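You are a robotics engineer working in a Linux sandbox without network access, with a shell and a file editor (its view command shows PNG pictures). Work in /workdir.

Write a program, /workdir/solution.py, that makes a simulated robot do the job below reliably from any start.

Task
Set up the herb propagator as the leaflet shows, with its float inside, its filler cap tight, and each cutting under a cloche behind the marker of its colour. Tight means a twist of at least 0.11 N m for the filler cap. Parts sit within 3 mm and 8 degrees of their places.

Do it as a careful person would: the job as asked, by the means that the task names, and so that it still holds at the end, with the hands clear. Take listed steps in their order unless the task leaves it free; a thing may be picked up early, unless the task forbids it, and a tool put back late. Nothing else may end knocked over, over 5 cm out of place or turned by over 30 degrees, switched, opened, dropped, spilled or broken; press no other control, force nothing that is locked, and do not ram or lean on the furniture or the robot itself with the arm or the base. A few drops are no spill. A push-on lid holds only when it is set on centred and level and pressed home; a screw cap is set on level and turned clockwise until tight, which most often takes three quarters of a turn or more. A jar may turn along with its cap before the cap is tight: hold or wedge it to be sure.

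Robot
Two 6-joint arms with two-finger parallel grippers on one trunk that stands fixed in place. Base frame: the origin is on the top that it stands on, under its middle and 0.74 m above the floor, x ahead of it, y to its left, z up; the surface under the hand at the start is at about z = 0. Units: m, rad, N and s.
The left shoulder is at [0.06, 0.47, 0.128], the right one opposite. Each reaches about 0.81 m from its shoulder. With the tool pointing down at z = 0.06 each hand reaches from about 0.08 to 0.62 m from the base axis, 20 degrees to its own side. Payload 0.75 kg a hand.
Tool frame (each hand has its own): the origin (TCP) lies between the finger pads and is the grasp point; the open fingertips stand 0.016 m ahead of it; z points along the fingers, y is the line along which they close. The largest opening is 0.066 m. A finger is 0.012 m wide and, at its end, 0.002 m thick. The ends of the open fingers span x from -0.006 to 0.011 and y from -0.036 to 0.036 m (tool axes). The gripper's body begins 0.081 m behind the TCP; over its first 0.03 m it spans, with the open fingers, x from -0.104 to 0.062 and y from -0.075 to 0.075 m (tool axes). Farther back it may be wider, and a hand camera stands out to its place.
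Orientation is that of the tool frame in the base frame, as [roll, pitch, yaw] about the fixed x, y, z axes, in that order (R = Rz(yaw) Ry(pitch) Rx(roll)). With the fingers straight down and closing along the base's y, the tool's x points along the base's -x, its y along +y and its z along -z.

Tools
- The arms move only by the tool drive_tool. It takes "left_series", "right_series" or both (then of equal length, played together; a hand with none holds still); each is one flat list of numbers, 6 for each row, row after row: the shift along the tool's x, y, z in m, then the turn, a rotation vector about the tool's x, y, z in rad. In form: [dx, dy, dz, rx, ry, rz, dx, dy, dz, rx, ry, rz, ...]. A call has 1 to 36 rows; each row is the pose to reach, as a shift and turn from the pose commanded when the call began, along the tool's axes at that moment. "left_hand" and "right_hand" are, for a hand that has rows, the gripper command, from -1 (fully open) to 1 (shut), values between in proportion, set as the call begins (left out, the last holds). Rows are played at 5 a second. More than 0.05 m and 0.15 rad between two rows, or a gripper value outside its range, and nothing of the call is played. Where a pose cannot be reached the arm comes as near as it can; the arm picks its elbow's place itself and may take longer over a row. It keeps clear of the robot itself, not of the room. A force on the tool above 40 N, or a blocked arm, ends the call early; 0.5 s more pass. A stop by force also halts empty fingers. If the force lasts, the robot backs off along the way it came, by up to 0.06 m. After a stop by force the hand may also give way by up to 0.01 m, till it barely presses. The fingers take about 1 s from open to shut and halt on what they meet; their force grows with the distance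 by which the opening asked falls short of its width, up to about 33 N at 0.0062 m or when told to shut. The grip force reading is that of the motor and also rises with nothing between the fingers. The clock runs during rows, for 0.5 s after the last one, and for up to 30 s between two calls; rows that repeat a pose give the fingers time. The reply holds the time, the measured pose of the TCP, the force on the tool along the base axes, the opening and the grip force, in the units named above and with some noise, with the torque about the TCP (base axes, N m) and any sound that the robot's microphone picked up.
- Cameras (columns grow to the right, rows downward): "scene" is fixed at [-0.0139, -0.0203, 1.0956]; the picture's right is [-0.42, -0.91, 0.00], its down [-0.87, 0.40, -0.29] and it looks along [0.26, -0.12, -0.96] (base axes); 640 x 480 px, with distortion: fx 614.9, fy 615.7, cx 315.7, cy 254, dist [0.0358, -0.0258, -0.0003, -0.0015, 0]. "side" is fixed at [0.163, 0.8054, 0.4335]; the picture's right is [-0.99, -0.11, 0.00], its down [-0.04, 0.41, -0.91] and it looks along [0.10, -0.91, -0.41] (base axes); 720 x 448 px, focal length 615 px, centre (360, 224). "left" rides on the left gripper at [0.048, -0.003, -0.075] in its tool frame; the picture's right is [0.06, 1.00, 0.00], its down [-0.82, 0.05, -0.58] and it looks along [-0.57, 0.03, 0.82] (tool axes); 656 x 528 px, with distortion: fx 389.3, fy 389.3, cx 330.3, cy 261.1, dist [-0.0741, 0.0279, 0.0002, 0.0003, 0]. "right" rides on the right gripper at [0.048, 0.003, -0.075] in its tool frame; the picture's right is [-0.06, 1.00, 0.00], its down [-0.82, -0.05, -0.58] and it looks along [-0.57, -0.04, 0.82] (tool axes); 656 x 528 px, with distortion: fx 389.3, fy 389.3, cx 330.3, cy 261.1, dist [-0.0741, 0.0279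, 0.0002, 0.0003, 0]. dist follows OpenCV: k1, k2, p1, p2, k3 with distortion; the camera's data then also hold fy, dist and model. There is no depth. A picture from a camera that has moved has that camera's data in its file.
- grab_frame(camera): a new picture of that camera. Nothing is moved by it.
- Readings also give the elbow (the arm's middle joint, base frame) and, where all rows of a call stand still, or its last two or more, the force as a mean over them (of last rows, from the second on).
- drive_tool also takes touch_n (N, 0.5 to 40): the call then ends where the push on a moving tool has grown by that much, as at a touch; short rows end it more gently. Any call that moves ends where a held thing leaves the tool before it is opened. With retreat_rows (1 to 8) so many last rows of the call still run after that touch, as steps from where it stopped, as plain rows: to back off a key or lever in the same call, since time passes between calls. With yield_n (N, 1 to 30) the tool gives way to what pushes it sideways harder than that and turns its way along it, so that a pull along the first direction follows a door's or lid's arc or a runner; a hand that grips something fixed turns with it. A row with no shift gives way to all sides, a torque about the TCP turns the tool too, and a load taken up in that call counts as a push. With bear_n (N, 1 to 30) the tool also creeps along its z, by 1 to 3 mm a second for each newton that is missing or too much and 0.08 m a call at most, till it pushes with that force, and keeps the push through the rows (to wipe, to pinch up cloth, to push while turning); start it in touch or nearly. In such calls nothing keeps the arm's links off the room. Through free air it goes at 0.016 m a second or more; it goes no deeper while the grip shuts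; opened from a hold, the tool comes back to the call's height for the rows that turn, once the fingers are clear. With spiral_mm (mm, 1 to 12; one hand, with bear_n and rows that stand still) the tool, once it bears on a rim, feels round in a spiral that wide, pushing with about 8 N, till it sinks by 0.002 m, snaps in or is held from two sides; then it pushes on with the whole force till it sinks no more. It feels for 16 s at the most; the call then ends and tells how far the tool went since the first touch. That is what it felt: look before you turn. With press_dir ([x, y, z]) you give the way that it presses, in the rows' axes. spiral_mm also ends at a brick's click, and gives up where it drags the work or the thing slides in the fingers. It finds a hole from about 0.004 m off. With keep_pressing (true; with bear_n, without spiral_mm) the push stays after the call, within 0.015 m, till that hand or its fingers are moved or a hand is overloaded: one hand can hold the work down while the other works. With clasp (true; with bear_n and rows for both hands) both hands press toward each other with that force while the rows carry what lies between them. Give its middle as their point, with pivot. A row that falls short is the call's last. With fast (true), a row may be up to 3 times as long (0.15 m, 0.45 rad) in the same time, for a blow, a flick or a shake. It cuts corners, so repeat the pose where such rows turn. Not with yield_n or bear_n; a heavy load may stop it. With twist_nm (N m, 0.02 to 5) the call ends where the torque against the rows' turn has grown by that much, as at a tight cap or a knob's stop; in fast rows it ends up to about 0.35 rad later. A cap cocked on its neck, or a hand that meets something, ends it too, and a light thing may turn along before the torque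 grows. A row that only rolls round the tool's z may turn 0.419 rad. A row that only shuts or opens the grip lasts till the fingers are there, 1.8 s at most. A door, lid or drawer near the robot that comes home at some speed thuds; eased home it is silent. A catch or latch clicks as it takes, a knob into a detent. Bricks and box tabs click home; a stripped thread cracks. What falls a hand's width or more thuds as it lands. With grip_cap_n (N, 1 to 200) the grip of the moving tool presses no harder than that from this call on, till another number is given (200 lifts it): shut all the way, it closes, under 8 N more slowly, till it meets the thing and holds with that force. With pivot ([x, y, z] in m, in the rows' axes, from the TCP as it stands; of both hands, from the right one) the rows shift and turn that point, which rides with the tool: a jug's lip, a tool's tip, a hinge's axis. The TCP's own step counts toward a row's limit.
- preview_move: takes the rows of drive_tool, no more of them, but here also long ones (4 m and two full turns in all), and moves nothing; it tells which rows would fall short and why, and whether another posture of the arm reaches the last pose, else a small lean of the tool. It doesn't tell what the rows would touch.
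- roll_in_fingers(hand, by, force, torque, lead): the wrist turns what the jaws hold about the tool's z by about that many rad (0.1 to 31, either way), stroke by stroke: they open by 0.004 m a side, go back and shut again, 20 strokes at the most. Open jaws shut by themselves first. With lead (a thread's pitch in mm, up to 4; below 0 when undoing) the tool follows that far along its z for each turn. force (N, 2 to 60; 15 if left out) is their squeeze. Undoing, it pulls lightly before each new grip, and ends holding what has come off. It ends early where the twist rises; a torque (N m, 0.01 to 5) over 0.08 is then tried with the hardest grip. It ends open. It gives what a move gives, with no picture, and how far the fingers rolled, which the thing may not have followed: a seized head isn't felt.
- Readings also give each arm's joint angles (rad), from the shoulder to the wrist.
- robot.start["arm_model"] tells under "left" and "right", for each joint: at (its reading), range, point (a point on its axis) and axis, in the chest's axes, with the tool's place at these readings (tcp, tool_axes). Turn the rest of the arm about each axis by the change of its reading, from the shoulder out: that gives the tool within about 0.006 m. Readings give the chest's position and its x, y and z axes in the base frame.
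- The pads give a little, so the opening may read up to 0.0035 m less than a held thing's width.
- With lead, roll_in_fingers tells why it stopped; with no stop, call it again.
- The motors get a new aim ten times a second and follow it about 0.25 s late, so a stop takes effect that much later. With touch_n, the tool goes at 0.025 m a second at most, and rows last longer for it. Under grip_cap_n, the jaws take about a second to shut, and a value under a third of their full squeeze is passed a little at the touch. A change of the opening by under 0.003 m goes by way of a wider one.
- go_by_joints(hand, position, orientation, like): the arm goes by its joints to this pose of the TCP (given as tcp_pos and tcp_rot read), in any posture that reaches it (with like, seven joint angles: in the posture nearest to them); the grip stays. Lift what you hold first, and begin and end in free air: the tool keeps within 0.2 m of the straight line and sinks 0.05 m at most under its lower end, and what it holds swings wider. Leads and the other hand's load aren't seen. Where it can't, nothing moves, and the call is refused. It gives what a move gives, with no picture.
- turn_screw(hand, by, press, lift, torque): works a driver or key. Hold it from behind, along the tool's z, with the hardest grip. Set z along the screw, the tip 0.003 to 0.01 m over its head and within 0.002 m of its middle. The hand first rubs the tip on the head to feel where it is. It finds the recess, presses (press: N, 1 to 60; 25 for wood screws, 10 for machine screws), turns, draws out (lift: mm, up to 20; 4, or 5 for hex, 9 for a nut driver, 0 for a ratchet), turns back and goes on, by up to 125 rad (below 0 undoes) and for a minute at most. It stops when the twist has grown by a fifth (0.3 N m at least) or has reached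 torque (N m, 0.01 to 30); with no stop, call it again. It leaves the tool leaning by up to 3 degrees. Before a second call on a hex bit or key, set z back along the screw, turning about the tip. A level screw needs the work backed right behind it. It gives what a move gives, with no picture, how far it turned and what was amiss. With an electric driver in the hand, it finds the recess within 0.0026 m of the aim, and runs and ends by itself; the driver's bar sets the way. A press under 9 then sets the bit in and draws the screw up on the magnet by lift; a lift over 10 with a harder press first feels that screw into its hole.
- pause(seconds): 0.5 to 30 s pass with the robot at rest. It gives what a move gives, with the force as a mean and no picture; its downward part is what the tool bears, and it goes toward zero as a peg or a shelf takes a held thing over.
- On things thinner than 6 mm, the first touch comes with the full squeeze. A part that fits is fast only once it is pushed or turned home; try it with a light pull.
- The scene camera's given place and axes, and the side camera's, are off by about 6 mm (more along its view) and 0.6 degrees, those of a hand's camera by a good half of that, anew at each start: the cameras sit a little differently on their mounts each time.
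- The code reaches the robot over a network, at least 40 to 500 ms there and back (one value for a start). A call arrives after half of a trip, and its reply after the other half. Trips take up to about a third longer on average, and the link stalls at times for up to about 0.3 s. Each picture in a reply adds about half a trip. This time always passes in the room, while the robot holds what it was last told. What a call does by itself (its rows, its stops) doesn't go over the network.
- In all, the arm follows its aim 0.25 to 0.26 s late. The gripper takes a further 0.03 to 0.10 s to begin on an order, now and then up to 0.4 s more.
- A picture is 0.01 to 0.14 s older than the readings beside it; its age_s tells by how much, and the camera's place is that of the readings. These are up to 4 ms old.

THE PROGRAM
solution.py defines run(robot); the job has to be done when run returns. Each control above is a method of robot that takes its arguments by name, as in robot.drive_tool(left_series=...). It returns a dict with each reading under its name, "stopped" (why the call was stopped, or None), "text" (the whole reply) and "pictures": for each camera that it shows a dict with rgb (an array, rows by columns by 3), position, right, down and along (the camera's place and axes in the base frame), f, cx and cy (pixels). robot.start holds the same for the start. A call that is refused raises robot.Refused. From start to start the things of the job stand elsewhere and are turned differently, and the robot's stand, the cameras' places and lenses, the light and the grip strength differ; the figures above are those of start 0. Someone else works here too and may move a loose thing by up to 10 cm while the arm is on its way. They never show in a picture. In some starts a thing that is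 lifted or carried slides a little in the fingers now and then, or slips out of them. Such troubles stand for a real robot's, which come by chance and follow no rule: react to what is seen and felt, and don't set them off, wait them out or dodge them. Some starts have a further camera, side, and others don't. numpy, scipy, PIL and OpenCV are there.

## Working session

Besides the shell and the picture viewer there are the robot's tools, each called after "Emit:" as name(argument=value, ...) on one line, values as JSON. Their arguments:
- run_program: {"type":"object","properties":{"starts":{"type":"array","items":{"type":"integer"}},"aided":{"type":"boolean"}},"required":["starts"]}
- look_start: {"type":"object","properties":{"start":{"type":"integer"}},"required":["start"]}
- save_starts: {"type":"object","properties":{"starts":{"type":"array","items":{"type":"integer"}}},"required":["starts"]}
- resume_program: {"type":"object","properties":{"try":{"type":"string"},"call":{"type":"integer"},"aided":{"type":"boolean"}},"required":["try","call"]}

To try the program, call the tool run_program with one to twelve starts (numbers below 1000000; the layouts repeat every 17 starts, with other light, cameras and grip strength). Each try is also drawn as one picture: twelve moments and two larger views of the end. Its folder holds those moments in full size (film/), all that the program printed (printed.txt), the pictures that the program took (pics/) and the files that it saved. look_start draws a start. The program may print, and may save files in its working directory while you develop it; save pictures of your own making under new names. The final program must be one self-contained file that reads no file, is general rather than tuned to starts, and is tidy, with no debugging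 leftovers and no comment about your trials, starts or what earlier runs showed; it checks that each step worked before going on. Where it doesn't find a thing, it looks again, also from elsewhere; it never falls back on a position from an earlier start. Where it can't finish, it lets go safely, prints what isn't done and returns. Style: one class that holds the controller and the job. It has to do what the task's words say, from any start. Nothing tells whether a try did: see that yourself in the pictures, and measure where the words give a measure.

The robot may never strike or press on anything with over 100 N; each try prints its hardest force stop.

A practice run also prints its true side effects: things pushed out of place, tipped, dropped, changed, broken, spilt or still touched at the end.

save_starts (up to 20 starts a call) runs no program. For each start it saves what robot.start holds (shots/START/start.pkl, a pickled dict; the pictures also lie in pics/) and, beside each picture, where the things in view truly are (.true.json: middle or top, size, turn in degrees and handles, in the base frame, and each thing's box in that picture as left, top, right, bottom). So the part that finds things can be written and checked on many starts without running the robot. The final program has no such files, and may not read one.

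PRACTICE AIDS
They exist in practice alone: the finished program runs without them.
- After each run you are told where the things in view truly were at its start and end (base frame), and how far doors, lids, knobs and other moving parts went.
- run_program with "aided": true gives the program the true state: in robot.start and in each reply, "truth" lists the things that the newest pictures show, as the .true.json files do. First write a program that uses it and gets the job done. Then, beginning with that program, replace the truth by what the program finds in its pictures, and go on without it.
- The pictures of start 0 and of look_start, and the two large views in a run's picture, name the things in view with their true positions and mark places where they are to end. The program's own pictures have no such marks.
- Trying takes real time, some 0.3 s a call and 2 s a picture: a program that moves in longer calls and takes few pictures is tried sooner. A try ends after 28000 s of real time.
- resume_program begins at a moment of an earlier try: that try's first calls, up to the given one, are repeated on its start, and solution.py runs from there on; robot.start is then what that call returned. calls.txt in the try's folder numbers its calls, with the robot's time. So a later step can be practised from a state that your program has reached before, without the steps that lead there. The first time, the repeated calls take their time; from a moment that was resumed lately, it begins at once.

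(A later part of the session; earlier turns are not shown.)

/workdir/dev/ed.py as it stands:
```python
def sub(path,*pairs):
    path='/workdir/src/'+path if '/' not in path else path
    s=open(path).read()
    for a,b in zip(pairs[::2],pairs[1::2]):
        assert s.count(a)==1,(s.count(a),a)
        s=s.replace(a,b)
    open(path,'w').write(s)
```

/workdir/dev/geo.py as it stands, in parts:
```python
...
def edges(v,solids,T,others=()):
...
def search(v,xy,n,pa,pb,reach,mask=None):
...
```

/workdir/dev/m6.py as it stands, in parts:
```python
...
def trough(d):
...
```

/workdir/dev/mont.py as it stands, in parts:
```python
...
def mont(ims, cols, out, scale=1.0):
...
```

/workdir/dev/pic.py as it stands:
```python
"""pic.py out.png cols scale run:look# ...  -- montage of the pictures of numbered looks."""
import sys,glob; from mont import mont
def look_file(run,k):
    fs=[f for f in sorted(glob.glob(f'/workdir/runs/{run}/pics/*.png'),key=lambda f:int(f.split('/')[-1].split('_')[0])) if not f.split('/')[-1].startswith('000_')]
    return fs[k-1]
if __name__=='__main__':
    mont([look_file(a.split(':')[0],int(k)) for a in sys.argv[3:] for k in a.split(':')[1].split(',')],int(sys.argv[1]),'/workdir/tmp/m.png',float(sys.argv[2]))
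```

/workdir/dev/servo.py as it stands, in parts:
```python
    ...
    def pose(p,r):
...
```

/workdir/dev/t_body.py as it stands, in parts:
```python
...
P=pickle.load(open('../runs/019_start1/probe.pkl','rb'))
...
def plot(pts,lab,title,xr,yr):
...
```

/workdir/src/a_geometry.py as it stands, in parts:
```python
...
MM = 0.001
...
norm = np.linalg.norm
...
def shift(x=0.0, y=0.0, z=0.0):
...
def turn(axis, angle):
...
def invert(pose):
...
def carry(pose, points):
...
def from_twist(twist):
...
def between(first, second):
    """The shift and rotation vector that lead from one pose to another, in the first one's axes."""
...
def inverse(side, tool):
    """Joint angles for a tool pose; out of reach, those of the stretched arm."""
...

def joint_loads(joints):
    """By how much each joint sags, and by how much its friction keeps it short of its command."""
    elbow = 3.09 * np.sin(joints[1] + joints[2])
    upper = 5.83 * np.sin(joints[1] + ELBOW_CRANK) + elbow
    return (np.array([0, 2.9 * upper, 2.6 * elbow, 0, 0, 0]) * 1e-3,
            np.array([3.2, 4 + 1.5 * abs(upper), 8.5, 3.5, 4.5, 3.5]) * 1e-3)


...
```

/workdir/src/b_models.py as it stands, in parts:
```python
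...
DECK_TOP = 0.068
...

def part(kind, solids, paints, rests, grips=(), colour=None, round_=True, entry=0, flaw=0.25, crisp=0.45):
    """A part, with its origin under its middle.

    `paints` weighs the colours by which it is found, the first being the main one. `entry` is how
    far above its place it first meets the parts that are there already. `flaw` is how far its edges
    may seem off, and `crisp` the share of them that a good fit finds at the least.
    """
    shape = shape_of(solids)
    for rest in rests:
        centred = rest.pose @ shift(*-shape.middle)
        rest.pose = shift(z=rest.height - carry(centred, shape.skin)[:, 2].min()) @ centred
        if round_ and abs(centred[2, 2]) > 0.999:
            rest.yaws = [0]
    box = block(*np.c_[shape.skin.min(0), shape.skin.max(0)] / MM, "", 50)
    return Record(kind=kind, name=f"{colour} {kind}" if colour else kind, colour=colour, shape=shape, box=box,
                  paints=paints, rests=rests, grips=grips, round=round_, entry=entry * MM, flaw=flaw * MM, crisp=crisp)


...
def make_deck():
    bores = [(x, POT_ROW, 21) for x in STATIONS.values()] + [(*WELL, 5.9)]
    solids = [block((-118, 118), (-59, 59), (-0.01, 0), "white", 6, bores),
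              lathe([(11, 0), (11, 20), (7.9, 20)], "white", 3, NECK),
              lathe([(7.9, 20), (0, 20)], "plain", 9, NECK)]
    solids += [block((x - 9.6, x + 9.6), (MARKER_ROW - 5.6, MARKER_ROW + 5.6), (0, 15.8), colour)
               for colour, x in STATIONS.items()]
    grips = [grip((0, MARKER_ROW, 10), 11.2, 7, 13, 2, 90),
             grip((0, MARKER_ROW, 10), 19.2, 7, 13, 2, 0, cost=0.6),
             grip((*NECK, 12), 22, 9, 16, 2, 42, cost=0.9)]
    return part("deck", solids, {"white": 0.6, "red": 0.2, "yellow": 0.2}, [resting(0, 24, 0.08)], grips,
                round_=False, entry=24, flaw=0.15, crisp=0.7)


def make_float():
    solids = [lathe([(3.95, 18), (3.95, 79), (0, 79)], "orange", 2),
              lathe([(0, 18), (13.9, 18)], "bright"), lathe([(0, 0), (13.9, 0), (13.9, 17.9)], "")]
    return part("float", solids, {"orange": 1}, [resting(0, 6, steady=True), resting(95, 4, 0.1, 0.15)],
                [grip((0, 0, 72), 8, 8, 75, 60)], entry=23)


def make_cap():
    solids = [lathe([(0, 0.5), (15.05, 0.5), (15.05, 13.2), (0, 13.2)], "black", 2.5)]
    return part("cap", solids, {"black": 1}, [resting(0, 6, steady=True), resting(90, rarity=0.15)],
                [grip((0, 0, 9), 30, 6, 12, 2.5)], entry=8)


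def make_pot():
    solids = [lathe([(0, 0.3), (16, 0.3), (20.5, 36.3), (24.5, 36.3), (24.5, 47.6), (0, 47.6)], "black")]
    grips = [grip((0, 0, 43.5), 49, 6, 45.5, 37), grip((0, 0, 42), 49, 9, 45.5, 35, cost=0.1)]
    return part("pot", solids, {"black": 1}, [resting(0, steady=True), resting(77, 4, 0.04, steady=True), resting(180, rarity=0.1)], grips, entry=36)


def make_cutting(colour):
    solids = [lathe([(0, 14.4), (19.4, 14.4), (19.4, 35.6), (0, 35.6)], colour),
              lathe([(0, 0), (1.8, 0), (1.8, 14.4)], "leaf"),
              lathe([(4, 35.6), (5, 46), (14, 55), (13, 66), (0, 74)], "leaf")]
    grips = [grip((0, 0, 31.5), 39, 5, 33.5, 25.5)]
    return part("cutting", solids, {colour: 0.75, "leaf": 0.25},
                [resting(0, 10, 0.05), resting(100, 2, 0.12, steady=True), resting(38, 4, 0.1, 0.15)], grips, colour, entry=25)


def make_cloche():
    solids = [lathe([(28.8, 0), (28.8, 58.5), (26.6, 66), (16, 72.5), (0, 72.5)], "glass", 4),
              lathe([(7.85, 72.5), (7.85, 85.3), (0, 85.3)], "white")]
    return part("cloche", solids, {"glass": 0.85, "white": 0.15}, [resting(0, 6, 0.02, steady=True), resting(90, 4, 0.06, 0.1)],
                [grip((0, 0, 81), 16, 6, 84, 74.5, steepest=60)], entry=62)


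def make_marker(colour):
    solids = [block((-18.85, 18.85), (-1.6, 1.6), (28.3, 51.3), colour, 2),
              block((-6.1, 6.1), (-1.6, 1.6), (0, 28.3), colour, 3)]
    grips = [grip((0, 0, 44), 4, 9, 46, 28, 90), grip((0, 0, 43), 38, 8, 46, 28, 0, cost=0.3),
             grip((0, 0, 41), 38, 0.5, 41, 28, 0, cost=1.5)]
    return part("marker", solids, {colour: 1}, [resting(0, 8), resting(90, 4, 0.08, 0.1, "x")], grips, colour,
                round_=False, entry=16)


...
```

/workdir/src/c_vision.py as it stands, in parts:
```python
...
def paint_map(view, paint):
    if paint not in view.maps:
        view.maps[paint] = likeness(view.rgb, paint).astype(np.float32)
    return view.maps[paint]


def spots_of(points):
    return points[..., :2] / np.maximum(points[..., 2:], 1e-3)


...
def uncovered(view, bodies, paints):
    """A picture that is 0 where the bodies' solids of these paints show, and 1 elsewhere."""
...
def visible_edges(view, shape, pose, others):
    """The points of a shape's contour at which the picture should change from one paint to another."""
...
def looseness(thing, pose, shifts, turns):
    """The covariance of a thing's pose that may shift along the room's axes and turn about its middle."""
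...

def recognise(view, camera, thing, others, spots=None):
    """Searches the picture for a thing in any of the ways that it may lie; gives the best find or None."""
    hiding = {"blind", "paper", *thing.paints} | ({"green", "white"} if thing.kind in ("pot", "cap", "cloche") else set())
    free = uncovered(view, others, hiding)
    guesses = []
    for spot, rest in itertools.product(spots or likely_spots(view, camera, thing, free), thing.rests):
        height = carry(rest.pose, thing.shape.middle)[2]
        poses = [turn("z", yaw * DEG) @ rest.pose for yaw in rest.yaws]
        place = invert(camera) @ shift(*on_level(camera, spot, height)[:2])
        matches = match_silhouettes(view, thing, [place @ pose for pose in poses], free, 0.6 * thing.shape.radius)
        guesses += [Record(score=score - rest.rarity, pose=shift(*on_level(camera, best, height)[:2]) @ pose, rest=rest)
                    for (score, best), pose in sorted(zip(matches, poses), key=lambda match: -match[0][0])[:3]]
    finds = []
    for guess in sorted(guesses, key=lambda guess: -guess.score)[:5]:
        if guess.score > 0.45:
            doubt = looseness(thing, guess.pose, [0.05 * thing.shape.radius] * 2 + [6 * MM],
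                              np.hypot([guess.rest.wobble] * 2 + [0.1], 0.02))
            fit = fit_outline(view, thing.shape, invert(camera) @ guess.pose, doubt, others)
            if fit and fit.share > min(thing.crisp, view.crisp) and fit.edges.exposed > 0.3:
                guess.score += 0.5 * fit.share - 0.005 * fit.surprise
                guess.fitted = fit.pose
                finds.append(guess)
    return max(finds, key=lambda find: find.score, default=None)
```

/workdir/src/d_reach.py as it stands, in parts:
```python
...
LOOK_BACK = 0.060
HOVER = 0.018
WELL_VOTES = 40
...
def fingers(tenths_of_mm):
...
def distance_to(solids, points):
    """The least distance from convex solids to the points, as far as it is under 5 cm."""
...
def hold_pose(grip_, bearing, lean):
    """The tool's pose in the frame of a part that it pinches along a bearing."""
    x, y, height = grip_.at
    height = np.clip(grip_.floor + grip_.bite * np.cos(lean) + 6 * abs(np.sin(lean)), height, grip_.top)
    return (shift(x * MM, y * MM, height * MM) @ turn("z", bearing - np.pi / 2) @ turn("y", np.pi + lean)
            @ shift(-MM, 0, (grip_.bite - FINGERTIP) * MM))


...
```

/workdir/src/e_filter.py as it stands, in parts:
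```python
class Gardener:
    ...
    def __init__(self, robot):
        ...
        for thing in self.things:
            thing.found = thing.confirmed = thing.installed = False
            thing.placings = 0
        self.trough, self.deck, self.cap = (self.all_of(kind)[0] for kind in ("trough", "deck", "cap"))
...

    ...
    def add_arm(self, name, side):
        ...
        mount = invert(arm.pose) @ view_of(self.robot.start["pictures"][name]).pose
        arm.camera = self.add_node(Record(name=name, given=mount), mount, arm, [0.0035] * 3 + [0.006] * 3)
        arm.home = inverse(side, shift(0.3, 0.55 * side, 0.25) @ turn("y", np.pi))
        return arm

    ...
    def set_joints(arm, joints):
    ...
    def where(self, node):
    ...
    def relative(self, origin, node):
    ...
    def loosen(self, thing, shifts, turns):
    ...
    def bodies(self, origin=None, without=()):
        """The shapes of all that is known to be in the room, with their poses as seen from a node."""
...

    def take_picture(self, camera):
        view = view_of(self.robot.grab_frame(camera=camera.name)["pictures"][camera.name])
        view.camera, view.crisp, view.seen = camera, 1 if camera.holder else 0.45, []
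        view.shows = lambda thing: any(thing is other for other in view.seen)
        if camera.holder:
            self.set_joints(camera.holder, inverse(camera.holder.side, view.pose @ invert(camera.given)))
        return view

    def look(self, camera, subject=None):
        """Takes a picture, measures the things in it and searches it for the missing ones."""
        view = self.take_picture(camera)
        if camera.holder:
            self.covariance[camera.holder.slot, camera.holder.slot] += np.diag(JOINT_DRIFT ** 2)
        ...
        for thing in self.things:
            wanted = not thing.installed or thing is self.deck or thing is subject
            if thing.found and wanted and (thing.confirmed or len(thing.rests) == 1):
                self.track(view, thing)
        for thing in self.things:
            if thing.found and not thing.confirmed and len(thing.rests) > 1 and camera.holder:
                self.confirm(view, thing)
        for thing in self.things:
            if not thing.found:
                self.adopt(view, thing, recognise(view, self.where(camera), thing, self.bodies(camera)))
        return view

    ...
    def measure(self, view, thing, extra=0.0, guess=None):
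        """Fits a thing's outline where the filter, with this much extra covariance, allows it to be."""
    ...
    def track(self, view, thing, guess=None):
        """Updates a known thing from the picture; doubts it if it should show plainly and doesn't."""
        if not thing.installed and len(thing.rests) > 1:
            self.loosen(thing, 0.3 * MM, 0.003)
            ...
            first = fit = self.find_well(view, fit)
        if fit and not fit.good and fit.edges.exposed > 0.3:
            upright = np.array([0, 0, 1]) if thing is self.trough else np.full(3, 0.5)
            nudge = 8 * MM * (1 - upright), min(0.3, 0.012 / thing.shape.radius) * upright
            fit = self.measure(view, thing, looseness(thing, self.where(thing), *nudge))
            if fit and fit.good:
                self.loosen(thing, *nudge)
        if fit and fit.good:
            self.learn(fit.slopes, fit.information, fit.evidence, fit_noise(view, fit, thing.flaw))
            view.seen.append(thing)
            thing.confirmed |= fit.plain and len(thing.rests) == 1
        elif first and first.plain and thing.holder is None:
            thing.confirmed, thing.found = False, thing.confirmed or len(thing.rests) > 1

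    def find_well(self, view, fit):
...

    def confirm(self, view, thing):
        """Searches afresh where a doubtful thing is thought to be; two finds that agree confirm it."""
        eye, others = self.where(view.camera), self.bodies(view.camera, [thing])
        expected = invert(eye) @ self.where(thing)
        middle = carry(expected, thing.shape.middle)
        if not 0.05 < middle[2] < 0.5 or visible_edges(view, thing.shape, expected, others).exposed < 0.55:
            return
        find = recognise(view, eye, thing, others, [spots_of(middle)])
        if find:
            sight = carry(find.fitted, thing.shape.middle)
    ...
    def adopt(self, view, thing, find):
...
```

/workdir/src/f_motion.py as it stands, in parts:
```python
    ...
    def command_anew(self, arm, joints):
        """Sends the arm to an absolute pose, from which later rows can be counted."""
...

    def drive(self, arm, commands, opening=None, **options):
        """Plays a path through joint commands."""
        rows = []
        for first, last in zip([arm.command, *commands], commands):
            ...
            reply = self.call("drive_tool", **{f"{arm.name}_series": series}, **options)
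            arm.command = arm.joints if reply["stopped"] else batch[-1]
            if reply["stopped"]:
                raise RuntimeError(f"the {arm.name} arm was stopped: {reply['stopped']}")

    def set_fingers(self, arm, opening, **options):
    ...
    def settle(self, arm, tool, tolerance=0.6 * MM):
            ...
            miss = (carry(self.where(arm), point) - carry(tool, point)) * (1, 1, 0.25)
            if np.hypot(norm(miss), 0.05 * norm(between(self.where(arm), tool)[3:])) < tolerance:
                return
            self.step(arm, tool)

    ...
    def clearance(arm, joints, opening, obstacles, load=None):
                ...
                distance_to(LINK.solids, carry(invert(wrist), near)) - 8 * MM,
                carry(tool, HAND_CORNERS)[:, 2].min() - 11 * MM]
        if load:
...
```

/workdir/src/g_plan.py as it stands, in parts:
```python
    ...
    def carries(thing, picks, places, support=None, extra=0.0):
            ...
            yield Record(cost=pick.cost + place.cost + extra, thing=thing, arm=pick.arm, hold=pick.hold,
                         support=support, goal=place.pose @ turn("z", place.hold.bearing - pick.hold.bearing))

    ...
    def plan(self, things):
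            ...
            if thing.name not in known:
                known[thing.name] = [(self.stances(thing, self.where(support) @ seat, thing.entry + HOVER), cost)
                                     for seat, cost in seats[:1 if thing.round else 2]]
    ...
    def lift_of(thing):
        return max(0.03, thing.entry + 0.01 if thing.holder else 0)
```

View /workdir/tmp/m.png

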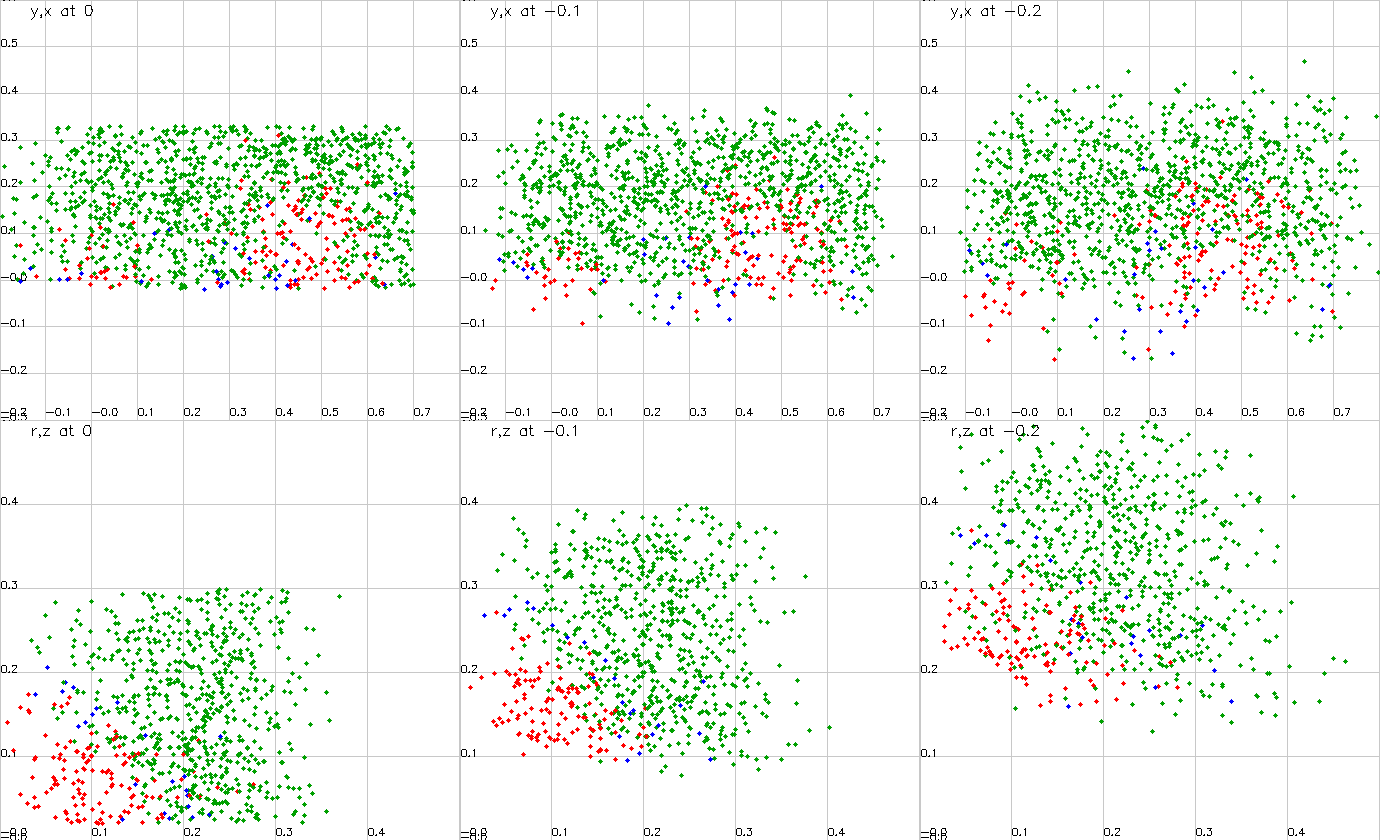

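```bash
cd /workdir/dev && python - <<'EOF'
from t_body import *
from scipy.optimize import minimize
S=[s for s in S if s[3]<2]
T=np.array([s[1] for s in S]); side=np.array([s[0] for s in S]); y=np.array([s[3] for s in S])
own=T[:,1,3]*side>.2
pts=np.vstack([HAND.skin,fingers(660).skin[::10]]); print(len(pts))
W=np.einsum('nij,kj->nki',T[:,:3,:3],pts)+T[:,None,:3,3]; W[:,:,1]*=side[:,None]
def box(P,c,h):
    d=np.abs(P-c)-h; return norm(np.maximum(d,0),axis=-1)+np.minimum(d.max(-1),0)
def cyl(P,c,r,h):
    d=np.stack([norm(P[...,:2]-c,axis=-1)-r,P[...,2]-h],-1); return norm(np.maximum(d,0),axis=-1)+np.minimum(d.max(-1),0)
def fit(name,f,x0,k):
    def loss(x):
        d=f(W[k],x).min(1); return np.logaddexp(0,np.where(y[k],d,-d)/0.004).clip(0,4).sum()
    r=minimize(loss,x0,method='Nelder-Mead',options=dict(maxfev=500)); d=f(W[k],r.x).min(1)
    print(name,r.x*1e3,'loss %.1f'%r.fun,'pos',y[k].sum(),'worst pos',np.sort(d[y[k]==1])[-8:]*1e3,'worst neg',np.sort(d[y[k]==0])[:8]*1e3)
near=(cyl(W,(.06,.47),.1,.2).min(1)<.08)&own
fit('cyl',lambda P,x:cyl(P,x[:2],x[2],x[3])-x[4],[.06,.47,.06,.15,.02],near)
fit('box',lambda P,x:box(P,np.r_[x[:2],0],x[2:5])-x[5],[.06,.47,.06,.06,.15,.02],near)
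near=(cyl(W,(0,0),.03,1).min(1)<.1)&~own
fit('mast',lambda P,x:cyl(P,(x[0],0),x[1],x[2])-x[3],[.01,.03,.15,.02],near)
fit('mastbox',lambda P,x:box(P,(x[0],0,0),x[1:4])-x[4],[.01,.03,.03,.15,.02],near)
EOF
```

```text
683
cyl [ 53.571 456.35  -20.983  64.691 111.739] loss 93.3 pos 130 worst pos [13.083 14.497 17.507 17.729 17.915 19.668 20.077 20.619] worst neg [-19.595 -18.359 -17.497 -17.161 -13.699 -13.062  -7.447  -7.395]
box [-830.298  458.226  814.688 -115.731  -84.579  279.201] loss 49.2 pos 130 worst pos [ 2.373  3.323  4.103  5.801  7.036  8.427 11.85  17.138] worst neg [-20.36  -15.033 -10.72   -8.875  -6.391  -2.737  -0.822  -0.48 ]
mast [ -6.136 114.385 230.295 -85.761] loss 47.7 pos 34 worst pos [ 13.754  17.975  20.322  43.549  62.883  66.782  67.883 108.805] worst neg [-13.727  -3.555  -3.537  -3.012   0.478   3.209   3.739   5.692]
mastbox [-36.546  68.512  36.563 206.26  -25.712] loss 38.9 pos 34 worst pos [ 1.908 14.827 23.879 30.768 35.334 43.826 51.373 74.625] worst neg [-6.605 -5.284  0.712  2.601  3.263  3.863  3.92   4.449]
```

```bash
cd /workdir/dev && python - <<'EOF'
from t_body import *
from scipy.optimize import minimize
S=[s for s in S if s[3]<2 and s[1][1,3]*s[0]>.2]
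T=np.array([s[1] for s in S]); side=np.array([s[0] for s in S]); y=np.array([s[3] for s in S]); sh=np.array([s[4] for s in S])
G=[b.skin for b in HAND_BODY]+[fingers(660).skin[::10]]
Ws=[]
for pts in G:
    W=np.einsum('nij,kj->nki',T[:,:3,:3],pts)+T[:,None,:3,3]; W[:,:,1]*=side[:,None]; Ws.append(W)
# free space seen from negatives
N=np.vstack([W[y==0].reshape(-1,3) for W in Ws])
ims=[]
for z0,z1 in((0,.04),(.04,.08),(.08,.12),(.12,.16),(.16,.2),(.2,.25)):
    k=(N[:,2]>z0)&(N[:,2]<z1); Q=N[k][:, [1,0]]; ims.append(plot(Q[::max(1,len(Q)//15000)],[0]*len(Q),f'{z0}',(.1,.8),(-.25,.39)))
mont(ims,3,'/workdir/tmp/m.png',1)
EOF
```

```text
(no output)
```

View /workdir/tmp/m.png

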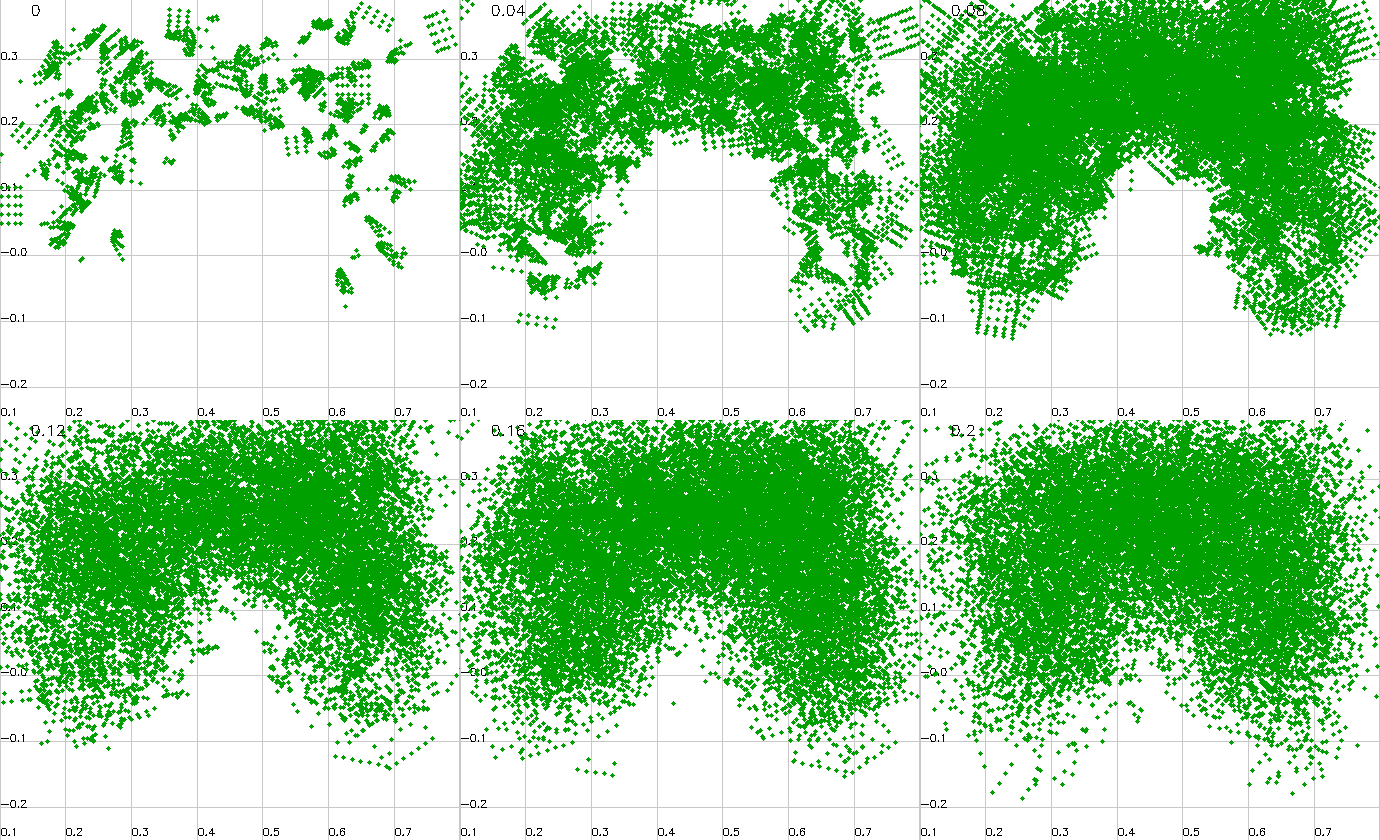

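```bash
cd /workdir/dev && python - <<'EOF'
from t_body import *
from scipy.optimize import minimize
S=[s for s in S if s[3]<2]
T=np.array([s[1] for s in S]); side=np.array([s[0] for s in S]); y=np.array([s[3] for s in S]); own=T[:,1,3]*side>.2
def box(P,lo,hi):
    d=np.maximum(lo-P,P-hi); return norm(np.maximum(d,0),axis=-1)+np.minimum(d.max(-1),0)
def W(c): 
    Q=np.einsum('nij,kj->nki',T[:,:3,:3],c)+T[:,None,:3,3]; Q[:,:,1]*=side[:,None]; return Q
def dist(x,n):
    sp=x[:3*n].reshape(n,3); Q=W(np.c_[sp[:,0],0*sp[:,0],sp[:,1]]); b=x[3*n:]
    d1=(box(Q,np.array([-.3,.47-b[0],-1]),np.array([b[1],.47+b[0],b[2]]))-sp[:,2]).min(1)
    d2=(box(Q,np.array([-.3,-b[3],-1]),np.array([b[4],b[3],b[5]]))-sp[:,2]).min(1)
    return np.minimum(d1,d2)
rng=np.random.default_rng(0)
for n in (1,2,3):
    best=None
    for it in range(8):
        x0=np.r_[[0,-.1,.1, 0,-.02,.07, -.06,-.12,.08][:3*n],.06,.12,.1,.03,.03,.15]; x0=x0+rng.normal(0,.015,len(x0))
        for w in (.01,.003):
            r=minimize(lambda x:np.log1p(np.logaddexp(0,np.where(y,1,-1)*dist(x/100,n)/w)).sum(),x0*100,method='BFGS',options=dict(maxiter=60)); x0=r.x/100
        if best is None or r.fun<best.fun: best=r
    d=dist(best.x/100,n); print(n,(best.x*10).round(),round(best.fun))
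    for k in(own,~own): print('  pos',(np.sort(d[k&(y==1)])[-8:]*1e3).round(),'neg',(np.sort(d[k&(y==0)])[:8]*1e3).round())
for i in np.argsort(-d*y)[:8]: print(side[i],(T[i,:3,3]*1e3).round(),T[i,:3,2].round(1),S[i][2].round(1),S[i][4])
EOF
```

```text
1 [ -16.  -73.  209.   -7.   39.   16. -101.  -57.   77.] 72
  pos [11. 13. 17. 19. 19. 22. 33. 34.] neg [-18. -16. -12. -12. -12.  -8.  -8.  -3.]
  pos [16. 21. 33. 42. 42. 52. 54. 62.] neg [-16. -11.  -8.  -4.   1.   3.   6.   7.]
2 [ -34. -142.  257.   -8.  -54.  246.  -39.   19.  -24. -157. -111.  172.] 55
  pos [ 0.  3.  8. 12. 13. 15. 17. 18.] neg [-18. -11.  -8.  -5.  -3.  -2.  -2.  -1.]
  pos [ 3.  5.  7.  7. 19. 26. 35. 64.] neg [-23. -13.  -8.  -6.  -2.   0.   1.   2.]
3 [  -5. -129.  233.   -9.  -46.  222. -118. -142.  184.  -25.   33.  -12. -142.  -95.  164.] 48
  pos [ 0.  1.  3.  6. 13. 14. 14. 20.] neg [-17. -16.  -8.  -5.  -3.  -3.  -3.  -2.]
  pos [-3. -0. -0. 10. 12. 27. 33. 45.] neg [-20.  -3.  -3.  -2.   1.   1.   2.   5.]
1 [  -1. -157.   65.] [ 0.2 -0.3 -0.9] [ 1.7  0.9  0.6 -0.2  1.3  0.7] 0.187
-1 [ 74. 155.  95.] [ 0.8  0.3 -0.6] [ 1.8  1.   0.8 -1.   1.3  1.6] 0.143
1 [ -9.  60. 102.] [-0.3 -0.4 -0.9] [1.6 0.  2.  0.5 0.7 2.1] 0.006
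1 [121. 287.  51.] [-0.7 -0.5 -0.6] [ 0.4  0.   2.6  0.8  1.3 -2.7] 0.039
-1 [  36. -450.  173.] [-0.1 -0.2 -1. ] [ 1.6 -1.1  2.5  0.1  1.9  0.6] 0.06
-1 [ 196. -508.   98.] [ 0.  0. -1.] [-0.3 -0.7  2.6  0.   1.2  1.5] 0.006
1 [132. 573. 101.] [-0.3 -0.  -1. ] [-0.7 -0.6  2.5 -0.2  1.4 -0.6] 0.007
-1 [22. 57. 60.] [-0.3  0.  -0.9] [ 1.5  0.7  1.2  0.3  1.3 -1.6] 0.06
```

```bash
cd /workdir/dev && python pic.py 3 0.7 018_start8:96,97,98,99,100 018_start2:52; grep PLAN ../runs/018_start8/trace.txt | tail -4; grep -E "look#(51|52|53) " ../runs/018_start2/trace.txt | cut -c1-100
```

```text
 323  512.7  PLAN blue cutting right (0, 0, 0) 0.5 seat [278 -211 48]
 357  547.0  PLAN red cutting right (0, -100, 0) 3.7 TABLE [361 -305 26]
 390  581.6  PLAN red cutting left (0, -60, 0) 2.3 seat [80 -139 18]
 428  636.4  PLAN red cutting left (0, 0, 0) 0.4 seat [300 86 92]
 213  337.4   look#51 left  pot:1.00/s0/e0.79 chg[0.1 -0.3 0.1] tilt0.4 ERR[0.9 -0.6 -0.1]0
 219  341.6   look#52 left  pot:0.98/s0/e0.79 chg[0.1 0.1 0.1] tilt0.8 ERR[0.1 -0.8 -0.2]-0
 233  356.4   look#53 left  pot:0.96/s0/e1.00 chg[-0.2 -0.2 -0.2] tilt0.1 ERR[0.4 -0.5 -0.5]0
```

View /workdir/tmp/m.png

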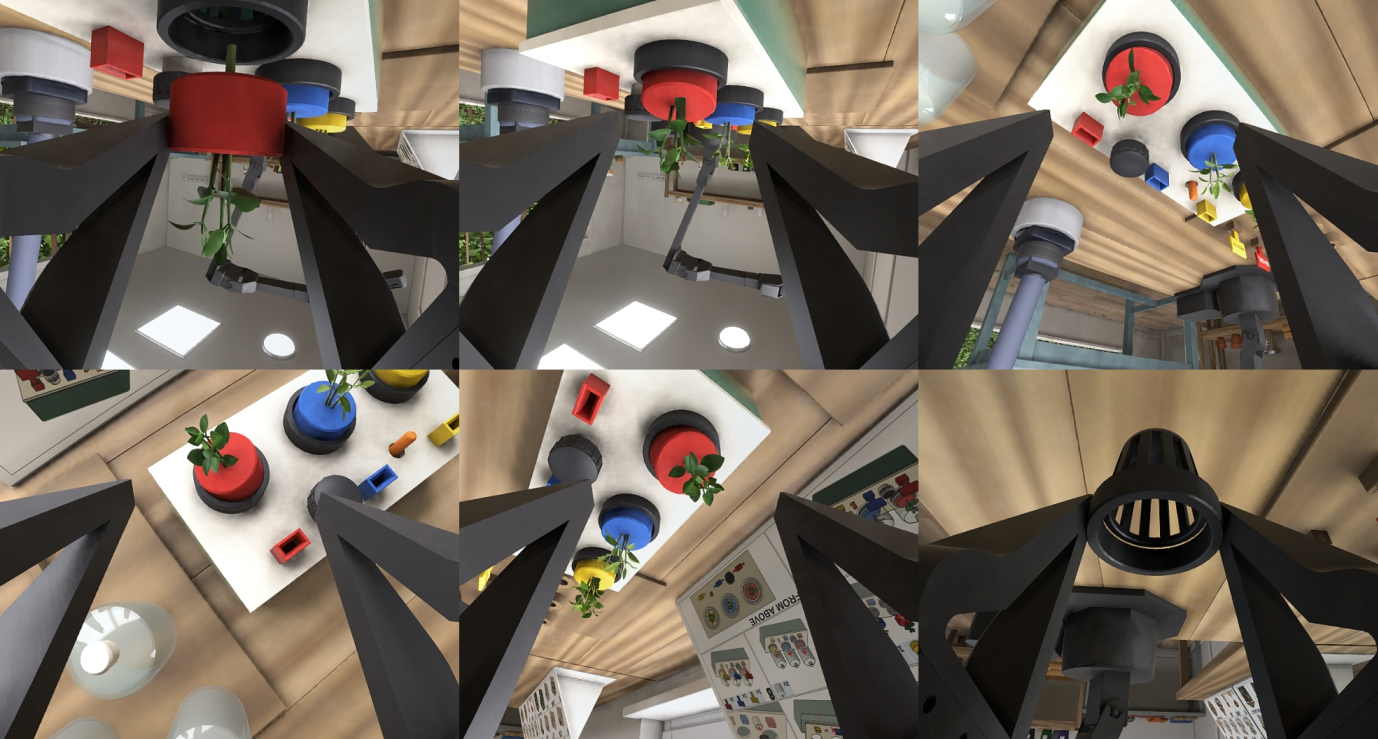

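```bash
cd /workdir/dev && python - <<'EOF'
from t_body import *
from scipy.optimize import minimize
S=[s for s in S if s[3]<2]
T=np.array([s[1] for s in S]); side=np.array([s[0] for s in S]); y=np.array([s[3] for s in S]); own=T[:,1,3]*side>.2
C=(T[:,:3,:3]@np.array([-.016,0,-.075])+T[:,:3,3]); keep=(np.array([s[4] for s in S])<.1)|own
for name,f,x0,k in(('foot',lambda x:norm(np.c_[np.maximum(C[:,0]-x[0],0),abs(C[:,1])-.47,C[:,2]-x[1]],axis=1)-x[2],[.04,.016,.2],own),
   ('mast',lambda x:norm(np.c_[np.maximum(C[:,0]-x[0],0),C[:,1],C[:,2]-x[1]],axis=1)-x[2],[-.03,.1,.13],~own&keep)):
    r=minimize(lambda x:np.log1p(np.logaddexp(0,np.where(y,1,-1)*f(x)/.004))[k].sum(),x0,method='Nelder-Mead'); d=f(r.x)
    print(name,r.x,'  pos',(np.sort(d[k&(y==1)])[-8:]*1e3).round(),'neg',(np.sort(d[k&(y==0)])[:8]*1e3).round())
EOF
grep -l twist_nm ../runs/*/calls.txt; python - <<'EOF'
import pickle,glob
for f in glob.glob('/workdir/runs/01[1-5]*/log.pkl'):
    for e in pickle.load(open(f,'rb')):
        if 'twist_nm' in e['kw']: print(f[-20:],e['kw']['twist_nm'],e['r']['stopped'],e['r']['left_ft_torque'])
EOF
```

```text
foot [0.044 0.025 0.199]   pos [ 9. 12. 17. 19. 22. 24. 33. 33.] neg [-17. -17. -12. -12. -11.  -9.  -9.  -5.]
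mast [0.002 0.121 0.096]   pos [-0.  3.  8. 13. 14. 42. 44. 69.] neg [-21. -10.  -5.  -2.   2.   4.   5.   8.]
```

```bash
cd /workdir/dev && cp sol_trial.py ../solution.py && python - <<'EOF'
from ed import sub
sub('a_geometry.py','''def joint_loads(joints):''','''def body_room(tool):
    """Roughly how far the hand is from where the robot stops it so as not to meet its own feet or mast."""
    x, y, z = carry(tool, np.array([-0.016, 0, -0.075]))
    return min(norm([max(x - 0.044, 0), abs(y) - 0.47, z - 0.025]) - 0.2, norm([max(x, 0), y, z - 0.12]) - 0.1)


def joint_loads(joints):''')

sub('b_models.py','''def part(kind, solids, paints, rests, grips=(), colour=None, round_=True, entry=0, flaw=0.25, crisp=0.45):
    """A part, with its origin under its middle.

    `paints` weighs the colours by which it is found, the first being the main one. `entry` is how
    far above its place it first meets the parts that are there already. `flaw` is how far its edges
    may seem off, and `crisp` the share of them that a good fit finds at the least.
    """''','''def part(kind, solids, paints, rests, grips=(), colour=None, round_=True, halts=(), drop=3, flaw=0.25, crisp=0.45):
    """A part, with its origin under its middle.

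    `paints` weighs the colours by which it is found, the first being the main one. `halts` are the
    heights over its seat at which it is centred, just before it enters something, and from `drop`
    over its seat it slides home by itself. `flaw` is how far its edges may seem off, and `crisp`
    the share of them that a good fit finds at the least.
    """''',
'''paints=paints, rests=rests, grips=grips, round=round_, entry=entry * MM, flaw=flaw * MM, crisp=crisp)''',
'''paints=paints, rests=rests, grips=grips, round=round_, bulky=shape.radius > 0.1,
                  halts=np.multiply(halts, MM), drop=drop * MM, flaw=flaw * MM, crisp=crisp)''',
'entry=24,','halts=[29],','entry=23)','halts=[28], drop=10)','entry=8)','halts=[13])','entry=36)','halts=[41], drop=14)',
'entry=25)','halts=[30, 14], drop=6)','entry=62)','halts=[67, 2.5])','entry=16)','halts=[21], drop=8)')

sub('d_reach.py','grip_.bite * np.cos(lean) + 6 * abs(np.sin(lean))','grip_.bite * np.cos(lean) + 8 * abs(np.sin(lean))','HOVER = 0.018','HOVER = 0.013')

sub('c_vision.py','''def recognise(view, camera, thing, others, spots=None):
    """Searches the picture for a thing in any of the ways that it may lie; gives the best find or None."""
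    hiding = {"blind", "paper", *thing.paints} | ({"green", "white"} if thing.kind in ("pot", "cap", "cloche") else set())
    free = uncovered(view, others, hiding)
''','''def recognise(view, camera, thing, others, spots=None, floor=0.0):
    """Searches the picture for a thing in any of the ways that it may lie on a floor; gives the best find or None."""
    hiding = {"blind", "paper", *thing.paints}
    if thing.kind in ("pot", "cap", "cloche"):
        hiding = hiding - {"white"} if floor else hiding | {"green", "white"}
    camera, free = shift(z=-floor) @ camera, uncovered(view, others, hiding)
''','''            if fit and fit.share > min(thing.crisp, view.crisp) and fit.edges.exposed > 0.3:
                guess.score += 0.5 * fit.share - 0.005 * fit.surprise
                guess.fitted = fit.pose
''','''            if fit and fit.share > (0.6 if floor else min(thing.crisp, view.crisp)) and fit.edges.exposed > 0.3:
                guess.score += 0.5 * fit.share - 0.005 * fit.surprise
                guess.pose, guess.fitted = shift(z=floor) @ guess.pose, fit.pose
''')

sub('e_filter.py','''Record(name=name, given=mount), mount''','''Record(name=name), mount''',
'''        if camera.holder:
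            self.set_joints(camera.holder, inverse(camera.holder.side, view.pose @ invert(camera.given)))
        return view

    def look(self, camera, subject=None):
        """Takes a picture, measures the things in it and searches it for the missing ones."""
        view = self.take_picture(camera)
''','''        return view

    def look(self, camera, subject=None):
        """Takes a picture, measures the things in it and searches it for the missing ones."""
        view = self.take_picture(camera, subject)
''','''    def take_picture(self, camera):''','''    def take_picture(self, camera, subject):''',
'''        view.camera, view.crisp, view.seen = camera, 1 if camera.holder else 0.45, []''',
'''        view.camera, view.subject, view.crisp, view.seen = camera, subject, 1 if camera.holder else 0.45, []''',
'''            wanted = not thing.installed or thing is self.deck or thing is subject
            if thing.found and wanted and (thing.confirmed or len(thing.rests) == 1):
                self.track(view, thing)
        for thing in self.things:
            if thing.found and not thing.confirmed and len(thing.rests) > 1 and camera.holder:
                self.confirm(view, thing)
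        for thing in self.things:
            if not thing.found:
                self.adopt(view, thing, recognise(view, self.where(camera), thing, self.bodies(camera)))
''','''            near = subject and norm((self.middle(thing) - self.middle(subject))[:2]) < 0.02
            if thing.found and (thing.bulky or thing.confirmed and (near or not thing.installed)):
                self.track(view, thing)
        for thing in self.things:
            if thing.found and not thing.confirmed and not thing.bulky and camera.holder:
                self.confirm(view, thing)
        for thing in self.things:
            if not thing.found:
                self.adopt(view, thing, self.search(view, thing))
''',
'''        if not thing.installed and len(thing.rests) > 1:''','''        if not thing.installed and not thing.bulky:''',
'''        if fit and not fit.good and fit.edges.exposed > 0.3:
            upright = np.array([0, 0, 1]) if thing is self.trough else np.full(3, 0.5)
            nudge = 8 * MM * (1 - upright), min(0.3, 0.012 / thing.shape.radius) * upright
            fit = self.measure(view, thing, looseness(thing, self.where(thing), *nudge))
            if fit and fit.good:
                self.loosen(thing, *nudge)
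''','''        if fit and fit.edges.exposed > 0.3 and (not fit.good or thing is view.subject and fit.share < 0.65):
            fit = self.hunt(view, thing, fit)
''','''            thing.confirmed |= fit.plain and len(thing.rests) == 1
        elif first and first.plain and thing.holder is None:
            thing.confirmed, thing.found = False, thing.confirmed or len(thing.rests) > 1
''','''            thing.confirmed |= fit.plain and thing.bulky or fit.share > 0.7 and thing.holder is not None
        elif first and first.plain and thing.holder is None:
            thing.confirmed, thing.found = False, thing.confirmed or not thing.bulky

    def hunt(self, view, thing, fit):
        """Tries whether a thing that fits badly has been nudged or, if it is the one in question, tipped."""
        nudge = np.full(3, 4 * MM), np.array([1, 1, not thing.round]) * min(0.15, 0.006 / thing.shape.radius)
        if thing.bulky and (thing.installed or thing is self.trough):
            nudge = np.array([8 * MM, 8 * MM, 0]), 0.1 * Z
        extra, given = looseness(thing, self.where(thing), *nudge), thing.pose
        most = 2 + thing.round if thing is view.subject else 0
        trials = [(fit.share + 0.1 if fit.good else 0, fit, given)]
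        for steps in itertools.product(*[range(-most, most + 1) if free else [0] for free in nudge[1]]):
            if np.abs(steps).sum() <= most:
                tipped = from_twist(np.r_[thing.shape.middle, 2 * nudge[1] * steps]) @ shift(*-thing.shape.middle)
                thing.pose = given @ tipped
                rival = self.measure(view, thing, extra)
                if rival and rival.good and (not any(steps) or rival.share > 0.7 and rival.edges.exposed > 0.3):
                    trials.append((rival.share - 0.1 * any(steps) - 0.005 * rival.surprise, rival, thing.pose))
        _, best, thing.pose = max(trials, key=first_of)
        if best is not fit:
            self.loosen(thing, *nudge)
        return best
''',
'''    def confirm(self, view, thing):
        """Searches afresh where a doubtful thing is thought to be; two finds that agree confirm it."""
        eye, others = self.where(view.camera), self.bodies(view.camera, [thing])
        expected = invert(eye) @ self.where(thing)
        middle = carry(expected, thing.shape.middle)
        if not 0.05 < middle[2] < 0.5 or visible_edges(view, thing.shape, expected, others).exposed < 0.55:
            return
        find = recognise(view, eye, thing, others, [spots_of(middle)])
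''','''    def search(self, view, thing, spots=None):
        """Searches the picture for a thing on the table or, if it has been carried, on the propagator."""
        eye, others = self.where(view.camera), self.bodies(view.camera, [thing])
        finds = [recognise(view, eye, thing, others, spots)]
        if thing.carried:
            floor = DECK_TOP - (thing.rests[0].height if thing.bulky else 4 * MM)
            find = recognise(view, eye, thing, others, spots, floor)
            if find and distance_to([self.trough.box], carry(invert(self.where(self.trough)), find.pose[None, :3, 3])) < 0.04:
                finds.append(find)
        return max(filter(None, finds), key=lambda find: find.score, default=None)

    def confirm(self, view, thing):
        """Searches afresh where a doubtful thing is thought to be; two finds that agree confirm it."""
        if thing.holder:
            self.track(view, thing)
        expected, others = self.relative(view.camera, thing)[0], self.bodies(view.camera, [thing])
        middle = carry(expected, thing.shape.middle)
        if (thing.confirmed or not 0.05 < middle[2] < 0.5
                or visible_edges(view, thing.shape, expected, others).exposed < 0.55):
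            return
        find = self.search(view, thing, [spots_of(middle)])
''',
'thing.found = thing.confirmed = thing.installed = False\n            thing.placings','thing.found = thing.confirmed = thing.carried = thing.installed = False\n            thing.placings')
EOF
grep -n "trough" ../src/e_filter.py ../src/h_job.py | head -40
```

```text
../src/e_filter.py:14:        self.trough, self.deck, self.cap = (self.all_of(kind)[0] for kind in ("trough", "deck", "cap"))
../src/e_filter.py:169:        if fit and thing is self.trough and thing.well_votes < WELL_VOTES:
../src/e_filter.py:183:        if thing.bulky and (thing.installed or thing is self.trough):
../src/e_filter.py:201:        """Turns the trough's model half round if the pictures show the well at its other end."""
../src/e_filter.py:202:        trough, turned = self.trough, fit.pose @ turn("z", np.pi)
../src/e_filter.py:203:        rival = snap_outline(view, trough.shape, turned, turned, 1e6 * np.eye(6), self.bodies(view.camera, [trough]), 3)
../src/e_filter.py:205:            trough.well_votes += sign * np.sum(one.matched[one.edges.points[:, 2] < 0.03] - 0.35)
../src/e_filter.py:206:        if trough.well_votes >= 0:
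../src/e_filter.py:208:        trough.well_votes *= -1
../src/e_filter.py:209:        self.assume(trough, None, trough.pose @ turn("z", np.pi), [0.02, 0.02, 0.0003], [0.001, 0.001, 0.1])
../src/e_filter.py:210:        return self.measure(view, trough, guess=turned)
../src/e_filter.py:219:            if find and distance_to([self.trough.box], carry(invert(self.where(self.trough)), find.pose[None, :3, 3])) < 0.04:
../src/h_job.py:156:                thing = min(doubtful, key=lambda thing: (thing is not self.trough, -self.middle(thing)[1]))
../src/h_job.py:192:        for thing in (self.trough, self.deck):
../src/h_job.py:197:        self.study(arm, self.trough, 2)
../src/h_job.py:198:        if not self.trough.confirmed or self.trough.well_votes < WELL_VOTES / 2:
../src/h_job.py:199:            raise RuntimeError("the trough's well doesn't show")
../src/h_job.py:204:        self.prepared = self.trough.installed = True
../src/h_job.py:224:            self.hand_over(self.trough, self.deck)
```

```bash
cd /workdir/dev && python - <<'EOF'
from ed import sub
sub('e_filter.py','''            if thing.found and (thing.bulky or thing.confirmed and (near or not thing.installed)):
''','''            wanted = near or not thing.installed or not thing.holder
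            if thing.found and wanted and (thing.confirmed or thing.bulky):
''','''            if find and distance_to([self.trough.box], carry(invert(self.where(self.trough)), find.pose[None, :3, 3])) < 0.04:
''','''            if find and (np.abs(between(self.where(self.trough), find.pose)[:2]) < self.trough.box.hull[-1, :2]).all():
''')
sub('f_motion.py','''    def drive(self, arm, commands, opening=None, **options):
        """Plays a path through joint commands."""
''','''    def relax(self):
        """Commands both arms to where they are, which ends any strain and makes their commands known."""
        for arm in self.arms:
            with contextlib.suppress(self.robot.Refused):
                self.command_anew(arm, arm.joints - joint_loads(arm.joints)[0])

    def play(self, arm, commands, opening=None, **options):
        """Plays a path through joint commands; if it is cut short, tells why."""
''','''            arm.command = arm.joints if reply["stopped"] else batch[-1]
            if reply["stopped"]:
                raise RuntimeError(f"the {arm.name} arm was stopped: {reply['stopped']}")
''','''            arm.command = batch[-1]
            if reply["stopped"] or "out of reach" in reply["text"]:
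                arm.command = arm.joints
                self.relax()
                return reply["stopped"] or "out of reach"
        return None

    def drive(self, arm, commands, opening=None, **options):
        if reason := self.play(arm, commands, opening, **options):
            raise RuntimeError(f"the {arm.name} arm's move was cut short ({reason.split(';')[0]})")
        if self.has_dropped(arm):
            raise RuntimeError(f"the {arm.load.name} slipped out of the fingers")

    @staticmethod
    def has_dropped(arm):
        return arm.load is not None and arm.opening < 0.6 * arm.grasp
''','''            if np.hypot(norm(miss), 0.05 * norm(between(self.where(arm), tool)[3:])) < tolerance:
                return
''','''            skew = norm(between(self.where(arm), tool)[3:])
            if np.hypot(norm(miss), 0.05 * skew) < tolerance or arm.force[2] > FIRM_TOUCH:
                return
''','''                carry(tool, HAND_CORNERS)[:, 2].min() - 11 * MM]''','''                carry(tool, HAND_CORNERS)[:, 2].min() - 11 * MM, body_room(tool) / 2 + 8 * MM]''')
sub('g_plan.py','self.where(support) @ seat, thing.entry + HOVER)','self.where(support) @ seat, thing.halts[0] + HOVER)',
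'return max(0.03, thing.entry + 0.01 if thing.holder else 0)','return max(0.03, thing.halts[0] + 5 * MM if thing.holder else 0)',
'support=support, goal=place.pose @ turn("z", place.hold.bearing - pick.hold.bearing))','support=support, goal=place.pose @ turn("z", place.hold.bearing - pick.hold.bearing))')
EOF
grep -c "trough:" ../runs/018_start0/trace.txt; grep "trough:" ../runs/018_start0/trace.txt | cut -c1-120 | tail -4; python - <<'EOF'
import re,glob,collections,numpy as np
D=collections.defaultdict(list)
for f in glob.glob('/workdir/runs/01[68]*/trace.txt'):
    for l in open(f):
        if 'chg' in l:
            m=re.findall(r'((?:red |blue |yellow )?[a-z]+):([\d.]+)/s',l)
            if m: D[m[-1][0]].append(float(m[-1][1]))
for k,v in D.items(): print(k,len(v),np.percentile(v,[2,10,25,50]))
EOF
```

```text
7
  11   42.2   look#4 right  trough:0.77/s2/e0.23 deck:0.93/s3/e0.77 blue cutting:0.70/s0/e1.00 chg[-4.6 3.3 -0.8] tilt0.
  22   73.3   look#9 left  trough:0.76/s0/e0.93 deck:0.95/s2/e0.80 chg[0.6 0.8 0.3] tilt0.0 ERR[2.0 -1.4 -0.9]0
  24   76.7   look#10 left  trough:0.95/s1/e0.84 chg[0.1 0.2 0.0] tilt0.0 ERR[2.0 -1.1 0.5]0
  26   82.2   look#11 left  trough:0.95/s2/e0.80 chg[0.2 0.1 -0.0] tilt0.0 ERR[2.2 -1.1 0.5]0
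trough 26 [0.565 0.73  0.825 0.88 ]
float 98 [0.6728 0.757  0.8225 0.905 ]
cloche 128 [0.4754 0.54   0.64   0.725 ]
pot 219 [0.5736 0.888  0.96   0.98  ]
blue cutting 50 [0.6084 0.699  0.7875 0.85  ]
yellow marker 126 [0.47 0.57 0.69 0.78]
blue marker 40 [0.7492 0.855  0.9175 0.98  ]
deck 193 [0.4924 0.832  0.91   0.95  ]
cap 146 [0.161 0.795 0.91  0.97 ]
red cutting 79 [0.4868 0.568  0.715  0.86  ]
yellow cutting 67 [0.5192 0.686  0.76   0.88  ]
red marker 61 [0.544 0.71  0.81  0.92 ]
```

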